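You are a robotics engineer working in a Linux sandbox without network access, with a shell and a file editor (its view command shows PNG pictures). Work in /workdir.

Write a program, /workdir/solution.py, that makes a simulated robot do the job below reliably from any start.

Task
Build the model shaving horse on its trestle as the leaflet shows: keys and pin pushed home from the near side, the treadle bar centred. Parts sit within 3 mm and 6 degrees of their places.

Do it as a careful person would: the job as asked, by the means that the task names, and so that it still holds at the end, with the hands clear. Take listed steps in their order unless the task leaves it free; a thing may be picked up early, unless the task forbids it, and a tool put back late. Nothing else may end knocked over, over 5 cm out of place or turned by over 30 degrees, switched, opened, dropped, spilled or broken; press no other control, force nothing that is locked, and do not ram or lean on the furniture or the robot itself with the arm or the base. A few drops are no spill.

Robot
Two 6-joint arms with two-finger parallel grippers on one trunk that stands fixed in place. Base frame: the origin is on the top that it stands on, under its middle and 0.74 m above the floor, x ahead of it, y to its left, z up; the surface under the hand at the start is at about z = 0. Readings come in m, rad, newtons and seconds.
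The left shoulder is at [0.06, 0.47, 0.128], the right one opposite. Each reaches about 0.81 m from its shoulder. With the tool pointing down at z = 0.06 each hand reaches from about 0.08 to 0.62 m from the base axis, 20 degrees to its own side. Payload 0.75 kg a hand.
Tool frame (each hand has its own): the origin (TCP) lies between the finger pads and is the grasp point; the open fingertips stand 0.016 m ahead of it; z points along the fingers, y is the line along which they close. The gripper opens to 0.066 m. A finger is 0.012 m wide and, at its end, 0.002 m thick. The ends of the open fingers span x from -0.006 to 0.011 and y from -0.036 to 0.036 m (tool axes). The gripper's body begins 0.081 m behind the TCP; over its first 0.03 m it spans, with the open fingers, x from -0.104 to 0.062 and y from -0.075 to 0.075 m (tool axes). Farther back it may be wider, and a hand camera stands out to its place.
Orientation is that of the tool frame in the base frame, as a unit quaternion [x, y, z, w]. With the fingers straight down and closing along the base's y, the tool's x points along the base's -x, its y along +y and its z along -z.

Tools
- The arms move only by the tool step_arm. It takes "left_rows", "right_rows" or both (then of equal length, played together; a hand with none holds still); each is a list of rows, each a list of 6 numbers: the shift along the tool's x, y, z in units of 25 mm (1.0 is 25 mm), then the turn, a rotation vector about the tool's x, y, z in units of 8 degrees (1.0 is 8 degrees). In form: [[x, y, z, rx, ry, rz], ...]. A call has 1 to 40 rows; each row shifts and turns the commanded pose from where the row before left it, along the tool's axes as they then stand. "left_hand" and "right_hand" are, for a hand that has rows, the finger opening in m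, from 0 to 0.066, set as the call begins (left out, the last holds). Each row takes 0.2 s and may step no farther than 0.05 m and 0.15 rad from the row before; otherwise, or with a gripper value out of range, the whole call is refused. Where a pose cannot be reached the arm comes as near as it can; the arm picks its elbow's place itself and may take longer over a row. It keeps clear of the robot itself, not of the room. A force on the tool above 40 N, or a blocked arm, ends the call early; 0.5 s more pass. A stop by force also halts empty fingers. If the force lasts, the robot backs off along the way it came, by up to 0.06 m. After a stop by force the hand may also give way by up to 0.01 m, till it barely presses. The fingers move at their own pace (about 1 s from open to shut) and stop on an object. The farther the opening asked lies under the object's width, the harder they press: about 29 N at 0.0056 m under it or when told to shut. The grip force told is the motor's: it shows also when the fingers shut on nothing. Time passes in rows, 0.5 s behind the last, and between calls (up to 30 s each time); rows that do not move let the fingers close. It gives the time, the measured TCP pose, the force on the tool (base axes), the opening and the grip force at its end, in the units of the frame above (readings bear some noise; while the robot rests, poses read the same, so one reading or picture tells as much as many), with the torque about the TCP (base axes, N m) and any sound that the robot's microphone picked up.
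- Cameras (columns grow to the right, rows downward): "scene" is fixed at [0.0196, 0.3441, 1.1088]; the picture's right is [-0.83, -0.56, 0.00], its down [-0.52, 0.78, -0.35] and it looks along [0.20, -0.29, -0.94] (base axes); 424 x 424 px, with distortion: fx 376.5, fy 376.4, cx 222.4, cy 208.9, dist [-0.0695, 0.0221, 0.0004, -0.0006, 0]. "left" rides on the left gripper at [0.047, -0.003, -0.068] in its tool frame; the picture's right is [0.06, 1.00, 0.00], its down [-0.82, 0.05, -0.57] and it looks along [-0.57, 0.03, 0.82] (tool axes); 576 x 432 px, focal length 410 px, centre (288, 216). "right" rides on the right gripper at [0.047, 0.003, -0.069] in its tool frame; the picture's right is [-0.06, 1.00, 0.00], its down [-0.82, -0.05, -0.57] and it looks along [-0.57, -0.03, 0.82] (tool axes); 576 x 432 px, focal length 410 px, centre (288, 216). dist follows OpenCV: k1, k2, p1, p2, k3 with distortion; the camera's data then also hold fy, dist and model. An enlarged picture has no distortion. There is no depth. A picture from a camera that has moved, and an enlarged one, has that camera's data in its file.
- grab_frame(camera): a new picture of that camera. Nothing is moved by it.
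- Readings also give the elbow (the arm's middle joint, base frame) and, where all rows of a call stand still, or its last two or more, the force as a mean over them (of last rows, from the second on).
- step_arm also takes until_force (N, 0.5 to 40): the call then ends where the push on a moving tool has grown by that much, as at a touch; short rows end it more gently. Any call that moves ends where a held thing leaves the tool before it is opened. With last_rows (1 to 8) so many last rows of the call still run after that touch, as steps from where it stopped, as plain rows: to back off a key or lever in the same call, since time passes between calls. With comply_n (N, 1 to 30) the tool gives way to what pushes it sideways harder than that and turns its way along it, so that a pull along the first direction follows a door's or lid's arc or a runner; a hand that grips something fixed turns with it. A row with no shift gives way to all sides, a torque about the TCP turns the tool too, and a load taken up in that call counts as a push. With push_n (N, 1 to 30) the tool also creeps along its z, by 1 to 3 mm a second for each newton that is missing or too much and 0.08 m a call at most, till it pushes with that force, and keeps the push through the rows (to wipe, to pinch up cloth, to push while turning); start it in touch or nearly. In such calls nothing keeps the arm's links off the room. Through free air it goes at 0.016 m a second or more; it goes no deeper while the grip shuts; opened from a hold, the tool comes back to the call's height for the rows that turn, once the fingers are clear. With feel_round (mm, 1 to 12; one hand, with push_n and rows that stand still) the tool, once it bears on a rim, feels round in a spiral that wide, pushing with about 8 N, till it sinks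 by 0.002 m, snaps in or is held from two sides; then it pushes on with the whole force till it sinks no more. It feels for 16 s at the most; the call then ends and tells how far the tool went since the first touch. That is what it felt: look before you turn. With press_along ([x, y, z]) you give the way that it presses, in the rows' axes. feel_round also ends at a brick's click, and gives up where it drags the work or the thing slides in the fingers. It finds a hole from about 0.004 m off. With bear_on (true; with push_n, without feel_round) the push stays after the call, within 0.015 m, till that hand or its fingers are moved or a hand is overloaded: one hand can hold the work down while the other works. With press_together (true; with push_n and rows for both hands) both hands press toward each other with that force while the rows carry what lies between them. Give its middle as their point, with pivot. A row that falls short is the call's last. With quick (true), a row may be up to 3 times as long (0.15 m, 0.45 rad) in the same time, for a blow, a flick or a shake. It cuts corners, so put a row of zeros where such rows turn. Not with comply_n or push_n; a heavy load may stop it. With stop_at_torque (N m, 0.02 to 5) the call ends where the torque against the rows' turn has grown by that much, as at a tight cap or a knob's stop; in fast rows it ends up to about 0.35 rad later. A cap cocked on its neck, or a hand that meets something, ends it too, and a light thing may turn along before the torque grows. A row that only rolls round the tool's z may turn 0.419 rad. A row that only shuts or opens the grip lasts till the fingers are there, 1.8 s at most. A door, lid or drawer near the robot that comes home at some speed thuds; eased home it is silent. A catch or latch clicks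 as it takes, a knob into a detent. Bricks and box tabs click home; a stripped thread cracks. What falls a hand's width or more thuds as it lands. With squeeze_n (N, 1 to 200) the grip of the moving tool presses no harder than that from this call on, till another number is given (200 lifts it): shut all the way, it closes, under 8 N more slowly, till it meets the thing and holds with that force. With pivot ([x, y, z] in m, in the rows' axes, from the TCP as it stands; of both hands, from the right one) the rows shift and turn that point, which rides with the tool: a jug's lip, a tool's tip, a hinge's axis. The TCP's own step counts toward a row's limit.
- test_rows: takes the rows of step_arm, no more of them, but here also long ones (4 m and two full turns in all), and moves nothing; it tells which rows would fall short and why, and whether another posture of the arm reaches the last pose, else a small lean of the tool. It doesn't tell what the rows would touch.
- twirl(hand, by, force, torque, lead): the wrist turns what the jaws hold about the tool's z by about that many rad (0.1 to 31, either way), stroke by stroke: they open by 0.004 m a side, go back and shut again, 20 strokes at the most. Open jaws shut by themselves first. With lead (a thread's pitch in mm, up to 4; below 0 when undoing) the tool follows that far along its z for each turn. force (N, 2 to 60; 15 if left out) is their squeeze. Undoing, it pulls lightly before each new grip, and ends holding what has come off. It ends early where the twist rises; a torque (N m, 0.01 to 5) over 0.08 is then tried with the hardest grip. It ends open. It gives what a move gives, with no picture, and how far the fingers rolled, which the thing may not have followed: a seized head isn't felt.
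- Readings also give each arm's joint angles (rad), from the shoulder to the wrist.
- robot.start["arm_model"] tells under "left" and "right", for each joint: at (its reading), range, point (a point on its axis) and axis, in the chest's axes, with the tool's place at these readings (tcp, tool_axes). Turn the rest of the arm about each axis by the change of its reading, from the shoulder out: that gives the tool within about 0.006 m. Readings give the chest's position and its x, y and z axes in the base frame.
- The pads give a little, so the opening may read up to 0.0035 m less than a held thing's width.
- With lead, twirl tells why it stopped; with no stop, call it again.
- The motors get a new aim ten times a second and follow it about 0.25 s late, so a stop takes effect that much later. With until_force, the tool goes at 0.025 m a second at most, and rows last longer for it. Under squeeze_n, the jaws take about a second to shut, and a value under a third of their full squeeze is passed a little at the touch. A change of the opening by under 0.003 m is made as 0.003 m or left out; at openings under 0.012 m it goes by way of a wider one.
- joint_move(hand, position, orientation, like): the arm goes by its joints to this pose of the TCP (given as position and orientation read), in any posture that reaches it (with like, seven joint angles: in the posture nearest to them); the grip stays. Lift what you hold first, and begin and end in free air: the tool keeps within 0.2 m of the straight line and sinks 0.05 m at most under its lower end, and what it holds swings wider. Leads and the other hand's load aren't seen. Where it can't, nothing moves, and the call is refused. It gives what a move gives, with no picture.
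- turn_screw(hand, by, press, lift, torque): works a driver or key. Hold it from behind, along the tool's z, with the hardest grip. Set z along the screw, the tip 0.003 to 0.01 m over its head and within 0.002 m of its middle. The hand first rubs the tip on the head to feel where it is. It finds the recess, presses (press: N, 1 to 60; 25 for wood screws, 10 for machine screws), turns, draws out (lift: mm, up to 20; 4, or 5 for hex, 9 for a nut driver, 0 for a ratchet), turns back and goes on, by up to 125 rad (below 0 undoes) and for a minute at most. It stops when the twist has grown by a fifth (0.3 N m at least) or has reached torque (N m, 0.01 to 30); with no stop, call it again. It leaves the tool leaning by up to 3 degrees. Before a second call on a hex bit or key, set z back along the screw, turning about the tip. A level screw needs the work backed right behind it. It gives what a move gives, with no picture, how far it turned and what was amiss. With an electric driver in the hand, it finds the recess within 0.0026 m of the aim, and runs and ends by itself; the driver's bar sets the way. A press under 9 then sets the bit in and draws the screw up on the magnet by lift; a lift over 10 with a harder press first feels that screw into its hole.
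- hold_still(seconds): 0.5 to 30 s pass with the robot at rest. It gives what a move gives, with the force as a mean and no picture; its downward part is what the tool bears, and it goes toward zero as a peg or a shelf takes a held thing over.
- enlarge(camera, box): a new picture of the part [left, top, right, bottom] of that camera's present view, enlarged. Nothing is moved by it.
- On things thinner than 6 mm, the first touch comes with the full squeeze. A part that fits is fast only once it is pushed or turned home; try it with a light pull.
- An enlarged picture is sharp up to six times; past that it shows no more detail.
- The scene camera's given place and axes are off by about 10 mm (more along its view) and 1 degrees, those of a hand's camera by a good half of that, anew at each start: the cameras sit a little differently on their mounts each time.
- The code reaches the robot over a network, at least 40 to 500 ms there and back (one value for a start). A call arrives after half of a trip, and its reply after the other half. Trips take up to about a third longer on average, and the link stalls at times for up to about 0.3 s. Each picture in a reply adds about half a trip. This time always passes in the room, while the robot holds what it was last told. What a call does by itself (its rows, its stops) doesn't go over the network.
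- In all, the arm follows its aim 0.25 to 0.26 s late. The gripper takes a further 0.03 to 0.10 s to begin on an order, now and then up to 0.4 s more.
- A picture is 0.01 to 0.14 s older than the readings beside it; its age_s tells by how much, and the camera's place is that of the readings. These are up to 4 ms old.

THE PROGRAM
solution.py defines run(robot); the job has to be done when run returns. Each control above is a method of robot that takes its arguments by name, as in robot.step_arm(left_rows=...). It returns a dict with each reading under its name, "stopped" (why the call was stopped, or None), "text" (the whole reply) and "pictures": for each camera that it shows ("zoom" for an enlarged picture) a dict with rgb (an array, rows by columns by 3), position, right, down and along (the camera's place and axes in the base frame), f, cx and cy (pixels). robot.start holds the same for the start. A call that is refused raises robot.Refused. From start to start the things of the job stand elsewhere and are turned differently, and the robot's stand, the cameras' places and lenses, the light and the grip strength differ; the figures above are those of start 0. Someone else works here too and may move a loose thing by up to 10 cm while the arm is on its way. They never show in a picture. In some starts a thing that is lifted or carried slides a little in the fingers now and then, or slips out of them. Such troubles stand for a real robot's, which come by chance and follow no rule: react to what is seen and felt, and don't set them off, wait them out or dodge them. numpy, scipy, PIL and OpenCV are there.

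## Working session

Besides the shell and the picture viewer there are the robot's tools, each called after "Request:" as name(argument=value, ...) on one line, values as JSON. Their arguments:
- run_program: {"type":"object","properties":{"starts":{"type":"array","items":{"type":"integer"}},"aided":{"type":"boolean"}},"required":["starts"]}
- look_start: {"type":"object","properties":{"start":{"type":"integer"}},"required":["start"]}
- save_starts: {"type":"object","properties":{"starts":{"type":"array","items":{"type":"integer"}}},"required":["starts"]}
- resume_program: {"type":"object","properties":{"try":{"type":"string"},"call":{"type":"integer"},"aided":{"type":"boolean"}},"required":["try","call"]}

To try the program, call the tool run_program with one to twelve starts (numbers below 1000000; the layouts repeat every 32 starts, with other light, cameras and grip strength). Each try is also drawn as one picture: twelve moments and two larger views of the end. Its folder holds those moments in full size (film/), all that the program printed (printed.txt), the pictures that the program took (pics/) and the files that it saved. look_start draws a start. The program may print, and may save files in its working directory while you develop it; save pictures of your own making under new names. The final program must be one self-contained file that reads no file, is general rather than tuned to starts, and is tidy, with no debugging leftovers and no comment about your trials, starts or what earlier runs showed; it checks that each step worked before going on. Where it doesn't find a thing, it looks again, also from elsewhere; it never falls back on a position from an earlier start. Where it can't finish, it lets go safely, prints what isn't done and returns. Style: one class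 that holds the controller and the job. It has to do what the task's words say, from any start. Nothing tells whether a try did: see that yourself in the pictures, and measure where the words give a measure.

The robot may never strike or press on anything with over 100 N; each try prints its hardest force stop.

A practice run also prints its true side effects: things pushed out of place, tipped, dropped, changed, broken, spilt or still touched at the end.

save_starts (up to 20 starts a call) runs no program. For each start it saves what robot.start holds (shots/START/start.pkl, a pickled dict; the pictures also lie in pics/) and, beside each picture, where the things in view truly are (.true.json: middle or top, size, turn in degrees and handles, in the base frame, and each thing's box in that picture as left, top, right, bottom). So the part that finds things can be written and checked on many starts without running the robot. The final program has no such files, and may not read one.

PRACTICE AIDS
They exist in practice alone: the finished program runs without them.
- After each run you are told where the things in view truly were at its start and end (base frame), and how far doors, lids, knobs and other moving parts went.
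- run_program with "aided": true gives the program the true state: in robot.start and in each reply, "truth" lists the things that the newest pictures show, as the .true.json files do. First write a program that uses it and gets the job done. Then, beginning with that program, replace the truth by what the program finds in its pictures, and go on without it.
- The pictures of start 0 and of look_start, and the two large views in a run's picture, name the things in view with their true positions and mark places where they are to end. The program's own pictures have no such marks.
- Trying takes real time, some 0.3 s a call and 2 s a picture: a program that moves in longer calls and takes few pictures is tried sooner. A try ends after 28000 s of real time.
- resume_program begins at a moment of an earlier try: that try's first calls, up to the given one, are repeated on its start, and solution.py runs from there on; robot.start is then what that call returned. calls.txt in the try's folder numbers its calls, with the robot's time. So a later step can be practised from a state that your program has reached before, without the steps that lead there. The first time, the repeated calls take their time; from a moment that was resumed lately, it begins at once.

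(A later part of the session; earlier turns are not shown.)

```bash
cd /workdir; cat runs/022_start3/log.txt | cut -c1-200 | head -120
```

```text
[0 0s] > explore
[55 68s]  - learn_arms True [34.07  2.56] -83.5 (17s)
[55 69s]  - find_walls  [74.91 64.86] 
[55 75s]  - find True bridge:loose@[35.79 38.37  0.24] 
[55 77s]  - find True slotted block:loose@[44.34 37.28 -0.22] 
[55 79s]  - find True pin rest:loose@[ 34.76 -31.97  -0.  ] 
[55 81s]  - find True lever:loose@[44.49 31.26  0.59] 
[55 85s]  - find True seat:loose@[ 45.58 -37.07   0.03] 
[55 89s]  - find True head:loose@[ 46.58 -23.51   0.01] 
[55 90s]  - find True pad:loose@[22.82 32.32  0.  ] 
[55 96s]  - find True riser:loose@[47.36 13.29 -0.16] (6s)
[55 99s]  - find True riser:loose@[61.15 49.38 -0.11] 
[55 103s]  - find True treadle bar:loose@[ 34.8  -27.76   1.57] 
[55 106s]  - find True pin:loose@[ 34.56 -23.51   1.67] 
[55 110s]  - find True key:loose@[ 18.65 -34.6    0.47] 
[55 113s]  - find True key:loose@[ 45.79 -49.85   0.4 ] 
[55 116s]  - find True key:loose@[ 34.78 -31.98   1.58] 
[55 116s] < explore True  (116s)
[55 116s] > build 0
[56 122s]  === checkpoint 56 riser
[56 122s]  - plan  riser:loose@[47.36 13.29 -0.16] L cost 0.4 at [ 0.  0. 78.] z [ 0. -0. -1.] w 18 side 1 end 0 
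[56 122s]  - plan  riser:loose@[61.15 49.38 -0.11] L cost 0.4 at [ 0.  0. 78.] z [-0.    0.01 -1.  ] w 14 side 1 end 0 
[56 122s]  > inspect riser:loose@[47.36 13.29 -0.16]
[59 124s]   - locate  #1 sh 0.77 col 0.83 m 133 d [-0.38  0.08 -0.  ][ 0.07 -0.03  0.4 ] arm [ 0.4  -0.02  0.06][-0.3   0.01 -0.01] 
[59 124s]   - locate  #2 sh 0.81 col 0.83 m 146 d [-0.19  0.06 -0.  ][0.07 0.01 0.26] arm [ 0.18 -0.01  0.12][-0.3  -0.11 -0.01] 
[61 126s]  < inspect True  
[61 126s]  - plan  riser:loose@[47.34 13.3  -0.16] L cost 0.4 at [ 0.  0. 78.] z [ 0.13 -0.03 -0.99] w 18 side 1 end 0 
[61 126s]  > pick L riser:loose@[47.34 13.3  -0.16]
[64 128s]   - locate  #3 sh 0.78 col 0.93 m 103 d [-0.4   0.56  0.02][-0.04 -0.12 -0.16] arm [ 0.49 -0.59 -0.65][0.09 0.42 0.01] 
[65 128s]   - glide True L by [ -0.14  -0.67 -12.62] left [0.57 0.14 0.66][-0.47 -0.24 -0.19] 
[66 129s]   - glide True L by [  3.88  -0.64 -24.1 ] left [-0.06  0.51  0.87][-0.04  0.1  -0.13] 
[67 129s]   - locate  #4 sh 0.78 col 0.95 m 165 d [-0.06 -0.01  0.  ][0.01 0.1  0.12] arm [-0.02  0.02 -0.11][-0.05 -0.4  -0.01] 
[68 130s]   - glide True L by [0.04 0.46 0.98] left [-1.64  0.32 -1.77][0.28 0.46 0.14] 
[69 130s]   - glide True L by [-1.64  0.32 -1.77] left [-0.35 -0.16  0.3 ][-0.01 -0.15 -0.06] 
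[71 132s]   - glide True L by [ 0.  0. 40.] left [ 1.01 -1.22 -0.02][-0.13  0.06  0.23] 
[72 132s]   - fit_grip  sh 0.75 gap 17.2 [ 0.19 -0.13  0.31][ 0.13  0.08 -0.03]#5 
[72 132s]  < pick True  (6s)
[72 132s]  > insert L
[75 139s]   - look_on True eye [-11.34 -19.79   1.66] 
[76 139s]   - fit_camera True R #6 sh 0.68 [-2.   -1.4   0.86][-0.05  0.3  -0.19] 
[79 143s]   - fit_grip  sh 0.79 gap 16.9 [-0.86  0.09  4.47][-0.1  -1.07 -0.38]#7 
[79 143s]   - fit_camera True L #8 sh 0.95 [-0.67 -0.42  0.23][ 0.37 -0.42 -0.19] 
[79 143s]   - fit_all True #9 sh 0.75/0.78 hits [179. 238.][102. 354.] arm [-0.16 -0.09 -0.36][-0.18 -0.16 -0.08] 
[79 143s]   - progress  depth 32.9 off [-0.45  0.47  0.  ] ang [ 0.57  0.11 -0.36] 
[80 144s]   - glide True L by [  0.39  -0.25 -13.38] left [-0.68 -1.23  0.49][-0.37  0.08  0.37] 
[82 145s]   - fit_grip  sh 0.81 gap 16.9 [-0.94 -0.04 -0.23][ 0.03 -0.83 -0.34]#10 
[82 145s]   - fit_all True #11 sh 0.75/0.79 hits [194. 265.][ 96. 354.] arm [-0.03  0.22 -0.22][ 0.05 -0.07 -0.22] 
[82 145s]   - progress  depth 18.8 off [-2.02  0.66  0.  ] ang [-0.08  0.49 -0.7 ] 
[83 145s]   - glide True L by [-0.61 -1.39  0.71] left [-0.14 -0.25  0.71][ 0.16 -0.45 -0.53] 
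[85 146s]   - fit_grip  sh 0.81 gap 16.9 [-0.54  0.07 -0.28][-0.08 -0.55 -0.45]#12 
[85 146s]   - fit_all True #13 sh 0.74/0.77 hits [190. 257.][ 93. 356.] arm [0.7  0.08 0.33][-0.19  0.05 -0.11] 
[85 146s]   - progress  depth 19.3 off [0.33 0.27 0.  ] ang [-0.62 -0.3   0.2 ] 
[86 147s]   - glide True L by [ -1.14  -0.23 -12.25] left [ 0.54 -0.75 -6.25][0.6  0.53 0.05] 
[88 148s]   - fit_grip  sh 0.78 gap 16.9 [-0.79 -0.02 -0.07][-0.01 -0.65 -0.63]#14 
[88 148s]   - fit_all True #15 sh 0.73/0.75 hits [175. 233.][106. 321.] arm [-0.06 -0.59  0.32][0.45 0.27 0.13] 
[88 148s]   - progress  depth 13.4 off [ 0.02 -0.38  0.  ] ang [ 0.29 -0.06 -0.16] 
[90 149s]   - glide True L by [0.   0.   6.59] left [-1.12 -0.29 -0.33][-0.12  0.27  0.14] 
[92 150s]   - fit_grip  sh 0.78 gap 16.9 [-0.75  0.16 -0.23][-0.18 -0.67 -0.88]#16 
[92 150s]   - fit_all True #17 sh 0.73/0.74 hits [177. 251.][102. 356.] arm [ 0.01  0.48 -0.24][-0.3  -0.06  0.11] 
[92 150s]   - progress  depth 19.5 off [-0.58  1.35  0.  ] ang [ 0.75 -0.35 -0.05] 
[93 150s]   - glide True L by [-0.15 -1.1   0.02] left [ 0.39  0.34 -1.62][0.32 0.08 0.13] 
[95 151s]   - fit_grip  sh 0.78 gap 16.9 [-0.78  0.02 -0.2 ][-0.04 -0.68 -0.66]#18 
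[95 151s]   - fit_all True #19 sh 0.74/0.76 hits [178. 259.][101. 363.] arm [-0.12  0.22 -0.43][-0.07  0.07  0.12] 
[95 151s]   - progress  depth 20.7 off [ 0.49 -0.46  0.  ] ang [ 0.07 -0.34 -0.15] 
[96 152s]   - glide True L by [ 0.56  0.06 -1.15] left [0.3  0.14 1.12][-0.21 -0.39 -0.16] 
[98 153s]   - fit_grip  sh 0.82 gap 16.9 [-0.83  0.07 -0.25][-0.09 -0.74 -0.78]#20 
[98 153s]   - fit_all True #21 sh 0.74/0.75 hits [186. 250.][103. 359.] arm [-0.49 -0.24  0.28][ 0.01 -0.28 -0.04] 
[98 153s]   - progress  depth 18.7 off [-0.12 -1.19  0.  ] ang [-0.2   0.24  0.26] 
[99 153s]   - glide True L by [0.86 0.33 0.8 ] left [-1.54 -0.06 -0.02][ 0.01  0.28 -0.1 ] 
[101 154s]   - fit_grip  sh 0.79 gap 16.9 [-0.79  0.08 -0.2 ][-0.1  -0.69 -0.68]#22 
[101 154s]   - fit_all True #23 sh 0.73/0.74 hits [177. 255.][102. 360.] arm [0.65 0.   0.21][-0.14  0.34  0.  ] 
[101 154s]   - progress  depth 19.7 off [0.48 2.28 0.  ] ang [-0.03 -0.13 -0.16] 
[102 155s]   - glide True L by [-2.35  0.02 -0.23] left [-0.12 -0.71  0.44][-0.05 -0.09 -0.  ] 
[104 156s]   - fit_grip  sh 0.78 gap 16.9 [-0.84  0.11 -0.21][-0.12 -0.73 -0.89]#24 
[104 156s]   - fit_all True #25 sh 0.74/0.76 hits [183. 256.][102. 360.] arm [-0.83 -0.07 -0.34][ 0.2  -0.43 -0.04] 
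[104 156s]   - progress  depth 18.7 off [-1.1  -0.46  0.  ] ang [0.25 0.19 0.33] 
[105 156s]   - glide True L by [ 0.9  -0.72  0.81] left [ 0.93  0.53 -0.78][ 0.1  -0.06  0.24] 
[107 157s]   - fit_grip  sh 0.81 gap 16.9 [-0.57  0.06 -0.23][-0.08 -0.54 -0.54]#26 
[107 158s]   - fit_all True #27 sh 0.75/0.78 hits [185. 263.][100. 365.] arm [0.31 0.07 0.37][-0.2   0.1   0.04] 
[107 158s]   - progress  depth 20.7 off [ 0.82 -0.71  0.  ] ang [-0.09 -0.33 -0.32] 
[108 158s]   - glide True L by [  0.52   0.41 -13.66] left [ 0.42 -0.5  -0.65][ 0.13 -0.07 -0.06] 
[110 159s]   - fit_grip  sh 0.82 gap 16.9 [-0.66  0.04 -0.23][-0.04 -0.61 -0.54]#28 
[110 160s]   - fit_all True #29 sh 0.74/0.77 hits [182. 231.][110. 321.] arm [ 0.47 -0.35 -0.09][ 0.49  0.26 -0.14] 
[110 160s]   - progress  depth 7.6 off [-0.54 -0.44  0.  ] ang [-0.37  0.5  -0.48] 
[111 160s]   - glide True L by [ -0.11   0.17 -11.57] left [ 0.3  -0.43 -4.75][ 0.31  0.4  -0.08] 
[113 162s]   - fit_grip  sh 0.78 gap 16.9 [-1.26 -0.24 -0.21][ 0.17 -1.11 -0.74]#30 
[113 162s]   - fit_all True #31 sh 0.74/0.77 hits [179. 230.][114. 303.] arm [ 0.15 -0.29  0.13][ 0.32  0.06 -0.15] 
[113 162s]   - progress  depth 0.9 off [-0.23 -0.47  0.  ] ang [-0.34  0.25 -0.08] 
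[113 162s]  < insert True  (30s)
[113 162s]  - progress  depth 0.9 off [-0.23 -0.47  0.  ] ang [-0.34  0.25 -0.08] 
[113 162s]  > release L started
[117 164s]   - glide True L by [ 4.12  0.55 39.78] left [-0.21  0.96 -2.1 ][-0.02  0.35  0.09] 
[117 164s]  < release   
[119 165s]  - fit_all True #32 sh 0.77/0.81 hits [152. 234.][141. 329.] arm [-1.19  0.6   0.46][-0.22 -0.61  0.2 ] 
[119 165s]  - progress  depth 1.1 off [-0.36 -0.64  0.  ] ang [ 0.1   0.56 -0.3 ] 
[119 165s]  - progress  depth 1.1 off [-0.36 -0.64  0.  ] ang [ 0.1   0.56 -0.3 ] 
[119 165s]  - check  riser:built@[32.28 18.    9.11] prog [1.12 0.74 0.64] 
[119 165s] < build True  (48s)
[119 165s] > build 1
[120 165s]  === checkpoint 120 riser
[120 165s]  > inspect riser:loose@[61.15 49.38 -0.11]
[123 170s]   - locate  #33 sh 0.83 col 0.88 m 157 d [-0.01  0.37  0.01][-0.07  0.04 -0.4 ] arm [-0.02 -0.42 -0.37][ 0.14 -0.11 -0.01] 
[123 170s]   - locate  #34 sh 0.81 col 0.88 m 146 d [0.06 0.32 0.01][-0.05  0.06 -0.19] arm [-0.11 -0.36 -0.37][ 0.09 -0.16 -0.02] 
[125 172s]  < inspect True  (7s)
[125 172s]  - plan  riser:loose@[61.15 49.42 -0.11] L cost 0.5 at [ 0.  0. 78.] z [-0.  0. -1.] w 14 side 1 end 0 
[125 172s]  > pick L riser:loose@[61.15 49.42 -0.11]
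[128 175s]   - locate  #35 sh 0.88 col 0.55 m 154 d [-0.55 -0.22  0.04][ 0.05 -0.05  0.16] arm [ 0.59  0.26 -1.34][-0.17  0.13 -0.02] 
[129 175s]   - glide True L by [ -1.25  -0.97 -12.57] left [ 1.15 -0.57  2.09][ 0.08 -0.38 -0.11] 
[130 176s]   - glide True L by [ 1.15 -0.57  2.09] left [-1.45 -0.55 -2.04][-0.38  0.55 -0.11] 
[131 176s]   - glide True L by [-1.45 -0.55 -2.04] left [-0.99  1.87  0.38][0.32 0.18 0.33] 
[132 176s]   - glide True L by [ -0.99   2.   -24.62] left [ 1.05 -1.34  1.9 ][-0.05 -0.4  -0.03] 
[133 177s]   - locate  #36 sh 0.81 col 0.54 m 155 d [ 0.03 -0.12  0.01][ 0.02 -0.03  0.17] arm [-0.01  0.14 -0.24][-0.08  0.12 -0.02] 
[134 178s]   - glide True L by [ 1.06 -1.64  2.15] left [1.49 0.04 0.41][-0.12 -0.25  0.01] 
[135 178s]   - glide True L by [1.49 0.04 0.41] left [-2.63  0.99 -1.38][-0.05  0.51  0.07] 
[136 178s]   - glide True L by [-2.63  0.99 -1.38] left [0.81 0.19 0.41][ 0.18 -0.43 -0.34] 
[138 180s]   - glide True L by [ 0.  0. 40.] left [-2.07 -0.77 -1.52][ 0.    0.2  -0.28] 
[139 180s]   - fit_grip  sh 0.81 gap 13.4 [-0.21  0.35 -0.46][-0.31 -0.25  0.04]#37 
[139 180s]  < pick True  (8s)
[139 180s]  > insert L
[141 186s]   - look_on True eye [-11.04 -19.26   5.72] 
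```

```bash
cd /workdir && wc -l src/* && ls runs/022_start3
```

```text
  232 src/a_geometry.py
  114 src/b_models.py
  174 src/c_vision.py
  160 src/c_vision2.py
  214 src/d_arm.py
  225 src/f_class.py
  212 src/g_survey.py
  125 src/h_plan.py
  109 src/i_measure.py
  222 src/j_work.py
 1787 total
calls.txt
film
film.png
log.txt
ov
pics
printed.txt
solution.py
start.pkl
state120.pkl
state174.pkl
state56.pkl
```

```bash
cd /workdir && cat src/a_geometry.py src/b_models.py
```

```text
"""Build the model shaving horse on its trestle.

Every part is found by matching its solid model to the hand cameras' pictures.
A held part and the place it goes to are measured in the same picture, so the
arms' own errors drop out before each fit is made.
"""
import functools
import itertools
from types import SimpleNamespace as Record

import cv2
import numpy as np
from scipy.linalg import block_diag
from scipy.optimize import least_squares
from scipy.spatial import ConvexHull
from scipy.spatial.distance import cdist
from scipy.spatial.transform import Rotation

MM = 0.001
DEG = np.pi / 180
X, Y, Z = np.eye(3)


# ---------------------------------------------------------------- poses

def pose(position=(0, 0, 0), rotation=np.eye(3)):
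    """4 x 4 poses from positions and rotation matrices."""
    result = np.zeros(np.broadcast_shapes(np.shape(position)[:-1], rotation.shape[:-2]) + (4, 4))
    result[..., :3, :3], result[..., :3, 3], result[..., 3, 3] = rotation, position, 1
    return result


def skew(v):
    return np.array([[0, -v[2], v[1]], [v[2], 0, -v[0]], [-v[1], v[0], 0]])


def turn(vector):
    """The rotation matrix of a rotation vector."""
    return cv2.Rodrigues(np.asarray(vector, float))[0]


def spin(axis, angles):
    """Rotation matrices about one axis."""
    angles, cross = np.asarray(angles)[..., None, None], skew(axis)
    return np.eye(3) + np.sin(angles) * cross + (1 - np.cos(angles)) * (cross @ cross)


def turn_vector(rotation):
    return Rotation.from_matrix(rotation).as_rotvec()


def inverse(frame):
    back = np.swapaxes(frame[..., :3, :3], -1, -2)
    return pose(-(back @ frame[..., :3, 3:])[..., 0], back)


def place(frame, points):
    """Points of a frame in outer axes; a stack of frames gives a stack of point sets."""
    origin = frame[:3, 3] if frame.ndim == 2 else frame[..., None, :3, 3]
    return np.asarray(points, float) @ np.swapaxes(frame[..., :3, :3], -1, -2) + origin


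def flat_pose(x, y, yaw, z=0.0):
    return pose((x, y, z), spin(Z, yaw))


def yaw_of(frame):
    return np.arctan2(frame[1, 0], frame[0, 0])


def wrap(angle):
    return (angle + np.pi) % (2 * np.pi) - np.pi


def unit(vectors):
    vectors = np.asarray(vectors, float)
    return vectors / (np.linalg.norm(vectors, axis=-1, keepdims=True) + 1e-12)


def shifted(frame, shift):
    return pose(frame[..., :3, 3] + shift, frame[..., :3, :3])


def gap_between(a, b):
    """Distance and angle between two poses."""
    twist = twist_between(a, b)
    return np.linalg.norm(twist[..., :3], axis=-1), np.linalg.norm(twist[..., 3:], axis=-1)


def nudged(frame, twist):
    """The pose moved by a shift and a turn about its own origin, both in outer axes."""
    return pose(frame[:3, 3] + twist[:3], turn(twist[3:]) @ frame[:3, :3])


def twist_between(start, end):
    turned = turn_vector(end[..., :3, :3] @ np.swapaxes(start[..., :3, :3], -1, -2))
    return np.concatenate([end[..., :3, 3] - start[..., :3, 3], turned], -1)


def turned(axis, degrees):
    return pose(rotation=spin(axis, np.multiply(degrees, DEG)))


def at(x=0.0, y=0.0, z=0.0):
    """A shift given in mm."""
    return pose(np.array([x, y, z]) * MM)


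# ---------------------------------------------------------------- solid models (drawn in mm)

def rectangle(width, depth, x=0.0, y=0.0):
    return np.array([[1, 1], [-1, 1], [-1, -1], [1, -1]]) * [width / 2, depth / 2] + [x, y]


def circle(diameter, x=0.0, y=0.0, corners=16):
    angles = np.arange(corners) * 2 * np.pi / corners
    return np.c_[np.cos(angles), np.sin(angles)] * diameter / 2 + [x, y]


def inset(outline, by):
    """A convex, anticlockwise outline with all its sides moved inward."""
    along = unit(np.roll(outline, -1, 0) - outline)
    inward = np.c_[-along[:, 1], along[:, 0]]
    before = np.roll(inward, 1, 0)
    return outline + by * (inward + before) / (1 + np.sum(inward * before, 1))[:, None]


def superellipse(width, depth, corners=24):
    rim = circle(2, corners=corners).round(9)
    return np.sign(rim) * np.abs(rim) ** 0.6 * [width / 2, depth / 2]


def loft(sections, stuff=None, axis='z'):
    """A piece through (height, outline) sections; with no stuff it is a hole.

    Along y, outlines are drawn in x and z.
    """
    rings = np.array([np.c_[outline, np.full(len(outline), height)] for height, outline in sections]) * MM
    if axis == 'y':
        rings = rings[:, ::-1][:, :, [0, 2, 1]]
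    return Record(rings=rings, stuff=stuff)


def prism(outline, low, high, stuff=None, chamfers=(0, 0), axis='z'):
    """A straight piece with chamfered ends; a hole's chamfers widen it."""
    sections = [(low + chamfers[0], outline), (high - chamfers[1], outline)]
    side = 1 if stuff else -1
    if chamfers[0]:
        sections.insert(0, (low, inset(outline, side * chamfers[0])))
    if chamfers[1]:
        sections.append((high, inset(outline, side * chamfers[1])))
    return loft(sections, stuff, axis)


def bore(outline, near, far, sink=0.0):
    """A hole along y, countersunk at its near end."""
    return prism(outline, near, far, None, (sink, 0), 'y')


def piece_edges(piece):
    """The edges of a piece, as their two ends and the normals of the two faces beside them."""
    rings = piece.rings
    after = np.roll(rings, -1, 1)
    sides = unit(np.cross(after[1:] - rings[:-1], rings[1:] - after[:-1])) * (1 if piece.stuff else -1)
    caps = [np.broadcast_to(way * unit(np.cross(ring, np.roll(ring, -1, 0)).sum(0)), (1,) + ring.shape)
            for way, ring in ((-1, rings[0]), (1, rings[-1]))]
    faces = np.concatenate([caps[0], sides, caps[1]])
    around = np.stack([rings, after, faces[:-1], faces[1:]], 2)
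    lengthwise = np.stack([rings[:-1], rings[1:], sides, np.roll(sides, 1, 1)], 2)
    return np.concatenate([around.reshape(-1, 4, 3), lengthwise.reshape(-1, 4, 3)])


def bounding_planes(points):
    equations = ConvexHull(points).equations
    return equations[np.unique(equations.round(5), axis=0, return_index=True)[1]]


def solid(*pieces, spacing=0.6 * MM, steps=1):
    """A model made of convex pieces and holes, with samples along its edges and boxes that cover it in steps."""
    edges = np.concatenate([piece_edges(piece) for piece in pieces])
    counts = np.maximum(1, np.linalg.norm(edges[:, 1] - edges[:, 0], axis=1) // spacing).astype(int)
    share = np.concatenate([(np.arange(n) + 0.5) / n for n in counts])[:, None]
    edges = np.repeat(edges, counts, 0)
    cells, signs = [], []
    for piece in pieces:
        spans = [piece.rings] if piece.stuff else [piece.rings[i:i + 2] for i in range(len(piece.rings) - 1)]
        cells += [bounding_planes(span.reshape(-1, 3)) for span in spans]
        signs += [1.0 if piece.stuff else -1.0] * len(spans)
    corners = np.concatenate([piece.rings.reshape(-1, 3) for piece in pieces if piece.stuff])
    middle = (corners.min(0) + corners.max(0)) / 2
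    layers = [piece.rings for piece in pieces if piece.stuff] if steps == 1 else [
        np.linspace(*piece.rings, steps + 1)[k:k + 2] for piece in pieces for k in range(steps)]
    bounds = np.array([[rings.min((0, 1)), rings.max((0, 1))] for rings in layers])
    return Record(pieces=pieces, corners=corners, middle=middle, spacing=spacing, bounds=bounds,
                  stuffs=sorted({piece.stuff for piece in pieces} - {None}),
                  radius=np.linalg.norm(corners - middle, axis=1).max(),
                  points=edges[:, 0] + share * (edges[:, 1] - edges[:, 0]),
                  tangents=unit(edges[:, 1] - edges[:, 0]), normals=edges[:, 2:],
                  sharp=np.sum(edges[:, 2] * edges[:, 3], 1) < np.cos(35 * DEG),
                  rank=np.arange(len(edges)) * 0.6180339887 % 1,
                  planes=np.concatenate(cells), signs=np.array(signs),
                  starts=np.cumsum([0] + [len(cell) for cell in cells[:-1]]))


def thickness(model, frame, eye, points):
    """How much of a model's material lies between the eye and each point."""
    back = inverse(frame)
    eye = place(back, eye)
    rays = place(back, points) - eye
    lengths = np.linalg.norm(rays, axis=1)
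    rays = rays / lengths[:, None]
    near = np.linalg.norm(np.cross(rays, model.middle - eye), axis=1) < model.radius
    result = np.zeros(len(points))
    if near.any():
        slope = (rays[near] @ model.planes[:, :3].T).astype(np.float32)
        slope[slope == 0] = 1e-12
        reach = -(model.planes[:, :3] @ eye + model.planes[:, 3]).astype(np.float32) / slope
        enter = np.maximum.reduceat(np.where(slope < 0, reach, 0), model.starts, 1)
        leave = np.minimum.reduceat(np.where(slope > 0, reach, 9), model.starts, 1)
        chords = np.minimum(leave, lengths[near, None]) - np.maximum(enter, 0)
        result[near] = np.maximum(chords, 0) @ model.signs
    return result


def covering_balls(model):
    """Balls (x, y, z and radius) that together hold a model."""
    balls = []
    for low, high in model.bounds:
        counts = np.ceil((high - low) / np.clip((high - low).min(), 8 * MM, 0.12 * model.radius + 8 * MM) - 0.01)
        cell = (high - low) / counts
        balls += [[*low + (np.array(index) + 0.5) * cell, np.linalg.norm(cell) / 2] for index in np.ndindex(*counts.astype(int))]
    return np.array(balls)


# ---------------------------------------------------------------- the kit

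@functools.lru_cache(16)
def fingers(gap):
    """Both fingers at an opening, in the tool frame, with the middle of their ends on its z."""
    half = gap / MM / 2
    return solid(*[loft([(-45, rectangle(40.6, 19.5, -0.9, side * (half + 12.8))),
                         (16, rectangle(10, 1.4, 0, side * (half + 0.7)))], 'dark') for side in (-1, 1)])


def tenon(low, high, key_height, stuff):
    """A tenon with a bevelled top and the hole for its key."""
    shaft = rectangle(17.9, 14)
    return (loft([(low, shaft), (high - 2, shaft), (high, rectangle(14.2, 14))], stuff),
            bore(rectangle(8.6, 12, 0, key_height), -7, 7, 0.9))


def kind(name, *pieces, lies=(), same=(), alike=(), mark=None, tip=(0, 0, 0), grips=(), holds=(), floor=0.0, **options):
    """A kind of thing.

    lies: turns that lay it down in the ways it can rest; same: turns that leave it unchanged;
    alike: turns that nearly do; mark: a point, and an axis to view it along, that tells those apart;
    tip: the point that meets its hole or peg; grips: point, closing axis, width and cost of each place to take it;
    holds and floor: the names of the things that may rest on it, and at what height.
    """
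    model = solid(*pieces, **options)
    rests = []
    for lying in lies or [np.eye(4)]:
        corners = place(lying, model.corners)
        rests.append(shifted(lying, -np.r_[place(lying, model.middle)[:2], corners[:, 2].min()]))
    return Record(name=name, model=model, stuff=pieces[0].stuff, rests=rests, same=np.array([np.eye(4), *same]),
                  alike=[np.eye(4), *alike], mark=mark, tip=np.multiply(tip, MM), grips=grips, holds=holds, floor=floor * MM,
                  balls=covering_balls(model) if grips else None)


UPRIGHT, HALF_TURN = np.eye(4), turned(Z, 180)
ROLLS = turned(Y, np.arange(15, 360, 15))
ON_A_SIDE = [turned(Y, 90), turned(X, 90)]
KEY_SLOPE = turned(X, -5)

TRESTLE = kind(
    'trestle', prism(rectangle(410, 130), 0, 16, 'walnut', (0, 1.5)),
    *[loft([(16, circle(11.6, a * 185.1, b * 44.7)), (85, circle(14.4, a * 161.3, b * 17.5))], 'maple')
      for a in (-1, 1) for b in (-1, 1)],
    prism(rectangle(376, 48.2, -2.5), 85, 106, 'maple'),
    *[prism(rectangle(length, 14.5, x), 85, 106) for x, length in ((-155, 18.6), (-95, 18.6), (-27.7, 41.5))],
    *[prism(circle(7.8, x), 106, 128, 'walnut', (0, 1.4)) for x in (116, 144)], alike=[HALF_TURN], spacing=1.0 * MM)
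LEAFLET = kind('leaflet', loft([(0, rectangle(420, 193)), (265, rectangle(420, 3, 0, 56))], 'paper'),
               spacing=2.0 * MM, steps=8)
BLOCK = kind('slotted block', prism(rectangle(180, 70), 0, 24, 'walnut', (0, 1.5)),
             *[prism(rectangle(length, 15.5, x), 8, 24) for x, length in ((-60, 19.5), (0, 19.5), (60, 27.5))],
             alike=[HALF_TURN], holds=['lever'], floor=8, spacing=1.0 * MM)
PIN_REST = kind('pin rest', *[prism(rectangle(200, 8, 0, y), 0, 12, 'maple') for y in (-16, 16)],
                *[prism(rectangle(8, 24, x), 0, 8, 'maple') for x in (-94, 94)],
                holds=['pin', 'treadle bar', 'key'], floor=11, spacing=1.0 * MM)
RISER = kind(
    'riser', prism(rectangle(17.9, 14.1), 0, 16, 'cherry'), prism(rectangle(29.9, 41.9), 16, 45.6, 'cherry'),
    *tenon(45.6, 90, 71.4, 'cherry'), lies=[UPRIGHT, *ON_A_SIDE], alike=[HALF_TURN], mark=((0, 0, 71), Y),
    grips=[((0, 0, 78), Y, 14, 0), ((0, 0, 78), X, 18, 0), ((0, 0, 35), X, 30, 0.1), ((0, 0, 35), Y, 42, 0.1)])
BRIDGE = kind(
    'bridge', prism(rectangle(219.4, 43.6), 0.5, 19.7, 'maple'),
    *[prism(rectangle(length, 14.4, x), 0.5, 19.7) for x, length in ((-85, 18.5), (-25, 18.5), (35, 31))],
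    bore(circle(8.4, 35, 10), -21.8, -7.2, 1.4), bore(circle(8.4, 35, 10), 7.2, 21.8),
    lies=[UPRIGHT, turned(X, 90)], alike=[HALF_TURN], tip=(-55, 0, 0),
    grips=[((0, 0, 10), Y, 44, 0), ((-20, 0, 10), Y, 44, 0.4), ((20, 0, 10), Y, 44, 0.4)])
LEVER = kind(
    'lever', loft([(0, rectangle(20, 14)), (3, rectangle(25.8, 14)), (148.8, rectangle(25.8, 14))], 'maple'),
    *tenon(148.8, 195, 176.3, 'maple'), bore(circle(8.4, 0, 127.5), -7, 7, 1.4), bore(circle(9.5, 0, 24), -7, 7, 1.2),
    lies=[UPRIGHT, *ON_A_SIDE], alike=[HALF_TURN], mark=((0, 0, 176), Y),
    grips=[((0, 0, 172), Y, 14, 0), ((0, 0, 172), X, 18, 0.2)])
HEAD = kind(
    'head', prism(np.array([(33, 14), (17, 24), (-33, 24), (-33, -24), (17, -24), (33, -14)]), 0, 22, 'walnut', (2, 2)),
    prism(rectangle(18.6, 14.4, -13.2), 0, 22), alike=[HALF_TURN], tip=(-13, 0, 0), grips=[((-4, 0, 11), Y, 48, 0)])
SEAT = kind('seat', prism(superellipse(58, 92), 0, 14, 'cherry', (2, 2)),
            *[prism(circle(8.4, x), 0, 14) for x in (-14, 14)], same=[HALF_TURN], grips=[((0, 0, 7), X, 58, 0)])
PAD = kind('pad', prism(superellipse(54, 84), 0, 15, 'leather', (3.5, 3.5)),
           same=[HALF_TURN], grips=[((0, 0, 7.5), X, 54, 0)])
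KEY = kind('key', loft([(-28, rectangle(7.9, 14.6)), (28, rectangle(7.9, 4.8))], 'walnut', 'y'),
           lies=[KEY_SLOPE, turned(Y, 90)], same=[turned(Y, 180)], alike=[HALF_TURN @ turned(X, 10)],
           mark=((0, 0, 0), X), tip=(0, 28, 0),
           grips=[((0, -22, 0), X, 8, 0), ((0, -14, 0), X, 8, 0.5), ((0, -20, 0), Z, 13, 0.8)])
PIN = kind('pin', prism(circle(14), -36.5, -19.5, 'brass', (1.6, 0), 'y'),
           loft([(-19.5, circle(7.9)), (30.2, circle(7.9)), (36.5, circle(3.4))], 'brass', 'y'),
           same=ROLLS, alike=[HALF_TURN], tip=(0, 36, 0), grips=[((0, -30, 0), X, 14, 0), ((0, -8, 0), X, 8, 0.5)])
BAR = kind('treadle bar', prism(circle(8.9), -60, 60, 'walnut', (1.5, 1.5), 'y'),
           same=[*ROLLS, HALF_TURN, *(HALF_TURN @ ROLLS)], grips=[((0, y, 0), X, 9, 0) for y in (-54, -20, 20, 54)])
KIT = (TRESTLE, LEAFLET, BRIDGE, BLOCK, PIN_REST, LEVER, SEAT, HEAD, PAD, RISER, RISER, BAR, PIN, KEY, KEY, KEY)


def step(kind, on, seat, way, *gates, rise=0.0, pauses=(), play=(0.4, 0.3, 0.3, 0.4, 0.4, 0.4)):
    """A step of the leaflet: a part goes to its seat on an earlier step's part (0 is the trestle).

    It gets there along a way and meets a new hole at each of the gates, which are depths: distances from its seat.
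    It enters higher by the rise, may be let go at the pauses, and sits with a play in mm and degrees.
    """
    return Record(kind=kind, on=on, seat=seat, way=way, gates=np.multiply(gates, MM), rise=rise * MM,
                  ends=np.multiply([0, *pauses], MM), play=np.multiply(play, np.repeat([MM, DEG], 3)))


def key_step(on, height):
    return step(KEY, on, at(0, 3, height) @ KEY_SLOPE, Y, 38, rise=2.5, play=(0.4, 2, 0.5, 1, 2, 1.5))


LEAFLET_STEPS = (
    step(RISER, 0, at(-155, 0, 90), -Z, 16), step(RISER, 0, at(-95, 0, 90), -Z, 16),
    step(BRIDGE, 0, at(-70, 0, 135.3), -Z, 44.2, play=(0.5, 0.3, 0.6, 0.4, 1, 0.3)),
    key_step(1, 70.3), key_step(2, 70.3),
    step(LEVER, 0, at(-34.6, 0, 17), -Z, 138, 89, play=(1.5, 0.3, 1.5, 0.3, 1, 0.6)),
    step(PIN, 3, at(35, -2.3, 10), Y, 56, pauses=(12, 26), play=(0.3, 1, 0.3, 0.5, 0, 0.5)),
    step(BAR, 6, at(0, 0, 24), Y, 67, pauses=(10, 20, 31, 42), play=(0.3, 1.5, 0.5, 1.5, 0, 1.5)),
    step(HEAD, 6, at(13.2, 0, 148.8), -Z, 46.2, play=(0.4, 0.3, 0.4, 0.7, 1, 1)), key_step(6, 175.3),
    step(SEAT, 0, at(130, 0, 106), -Z, 22), step(PAD, 0, at(130, 0, 120), -Z, 8))
```

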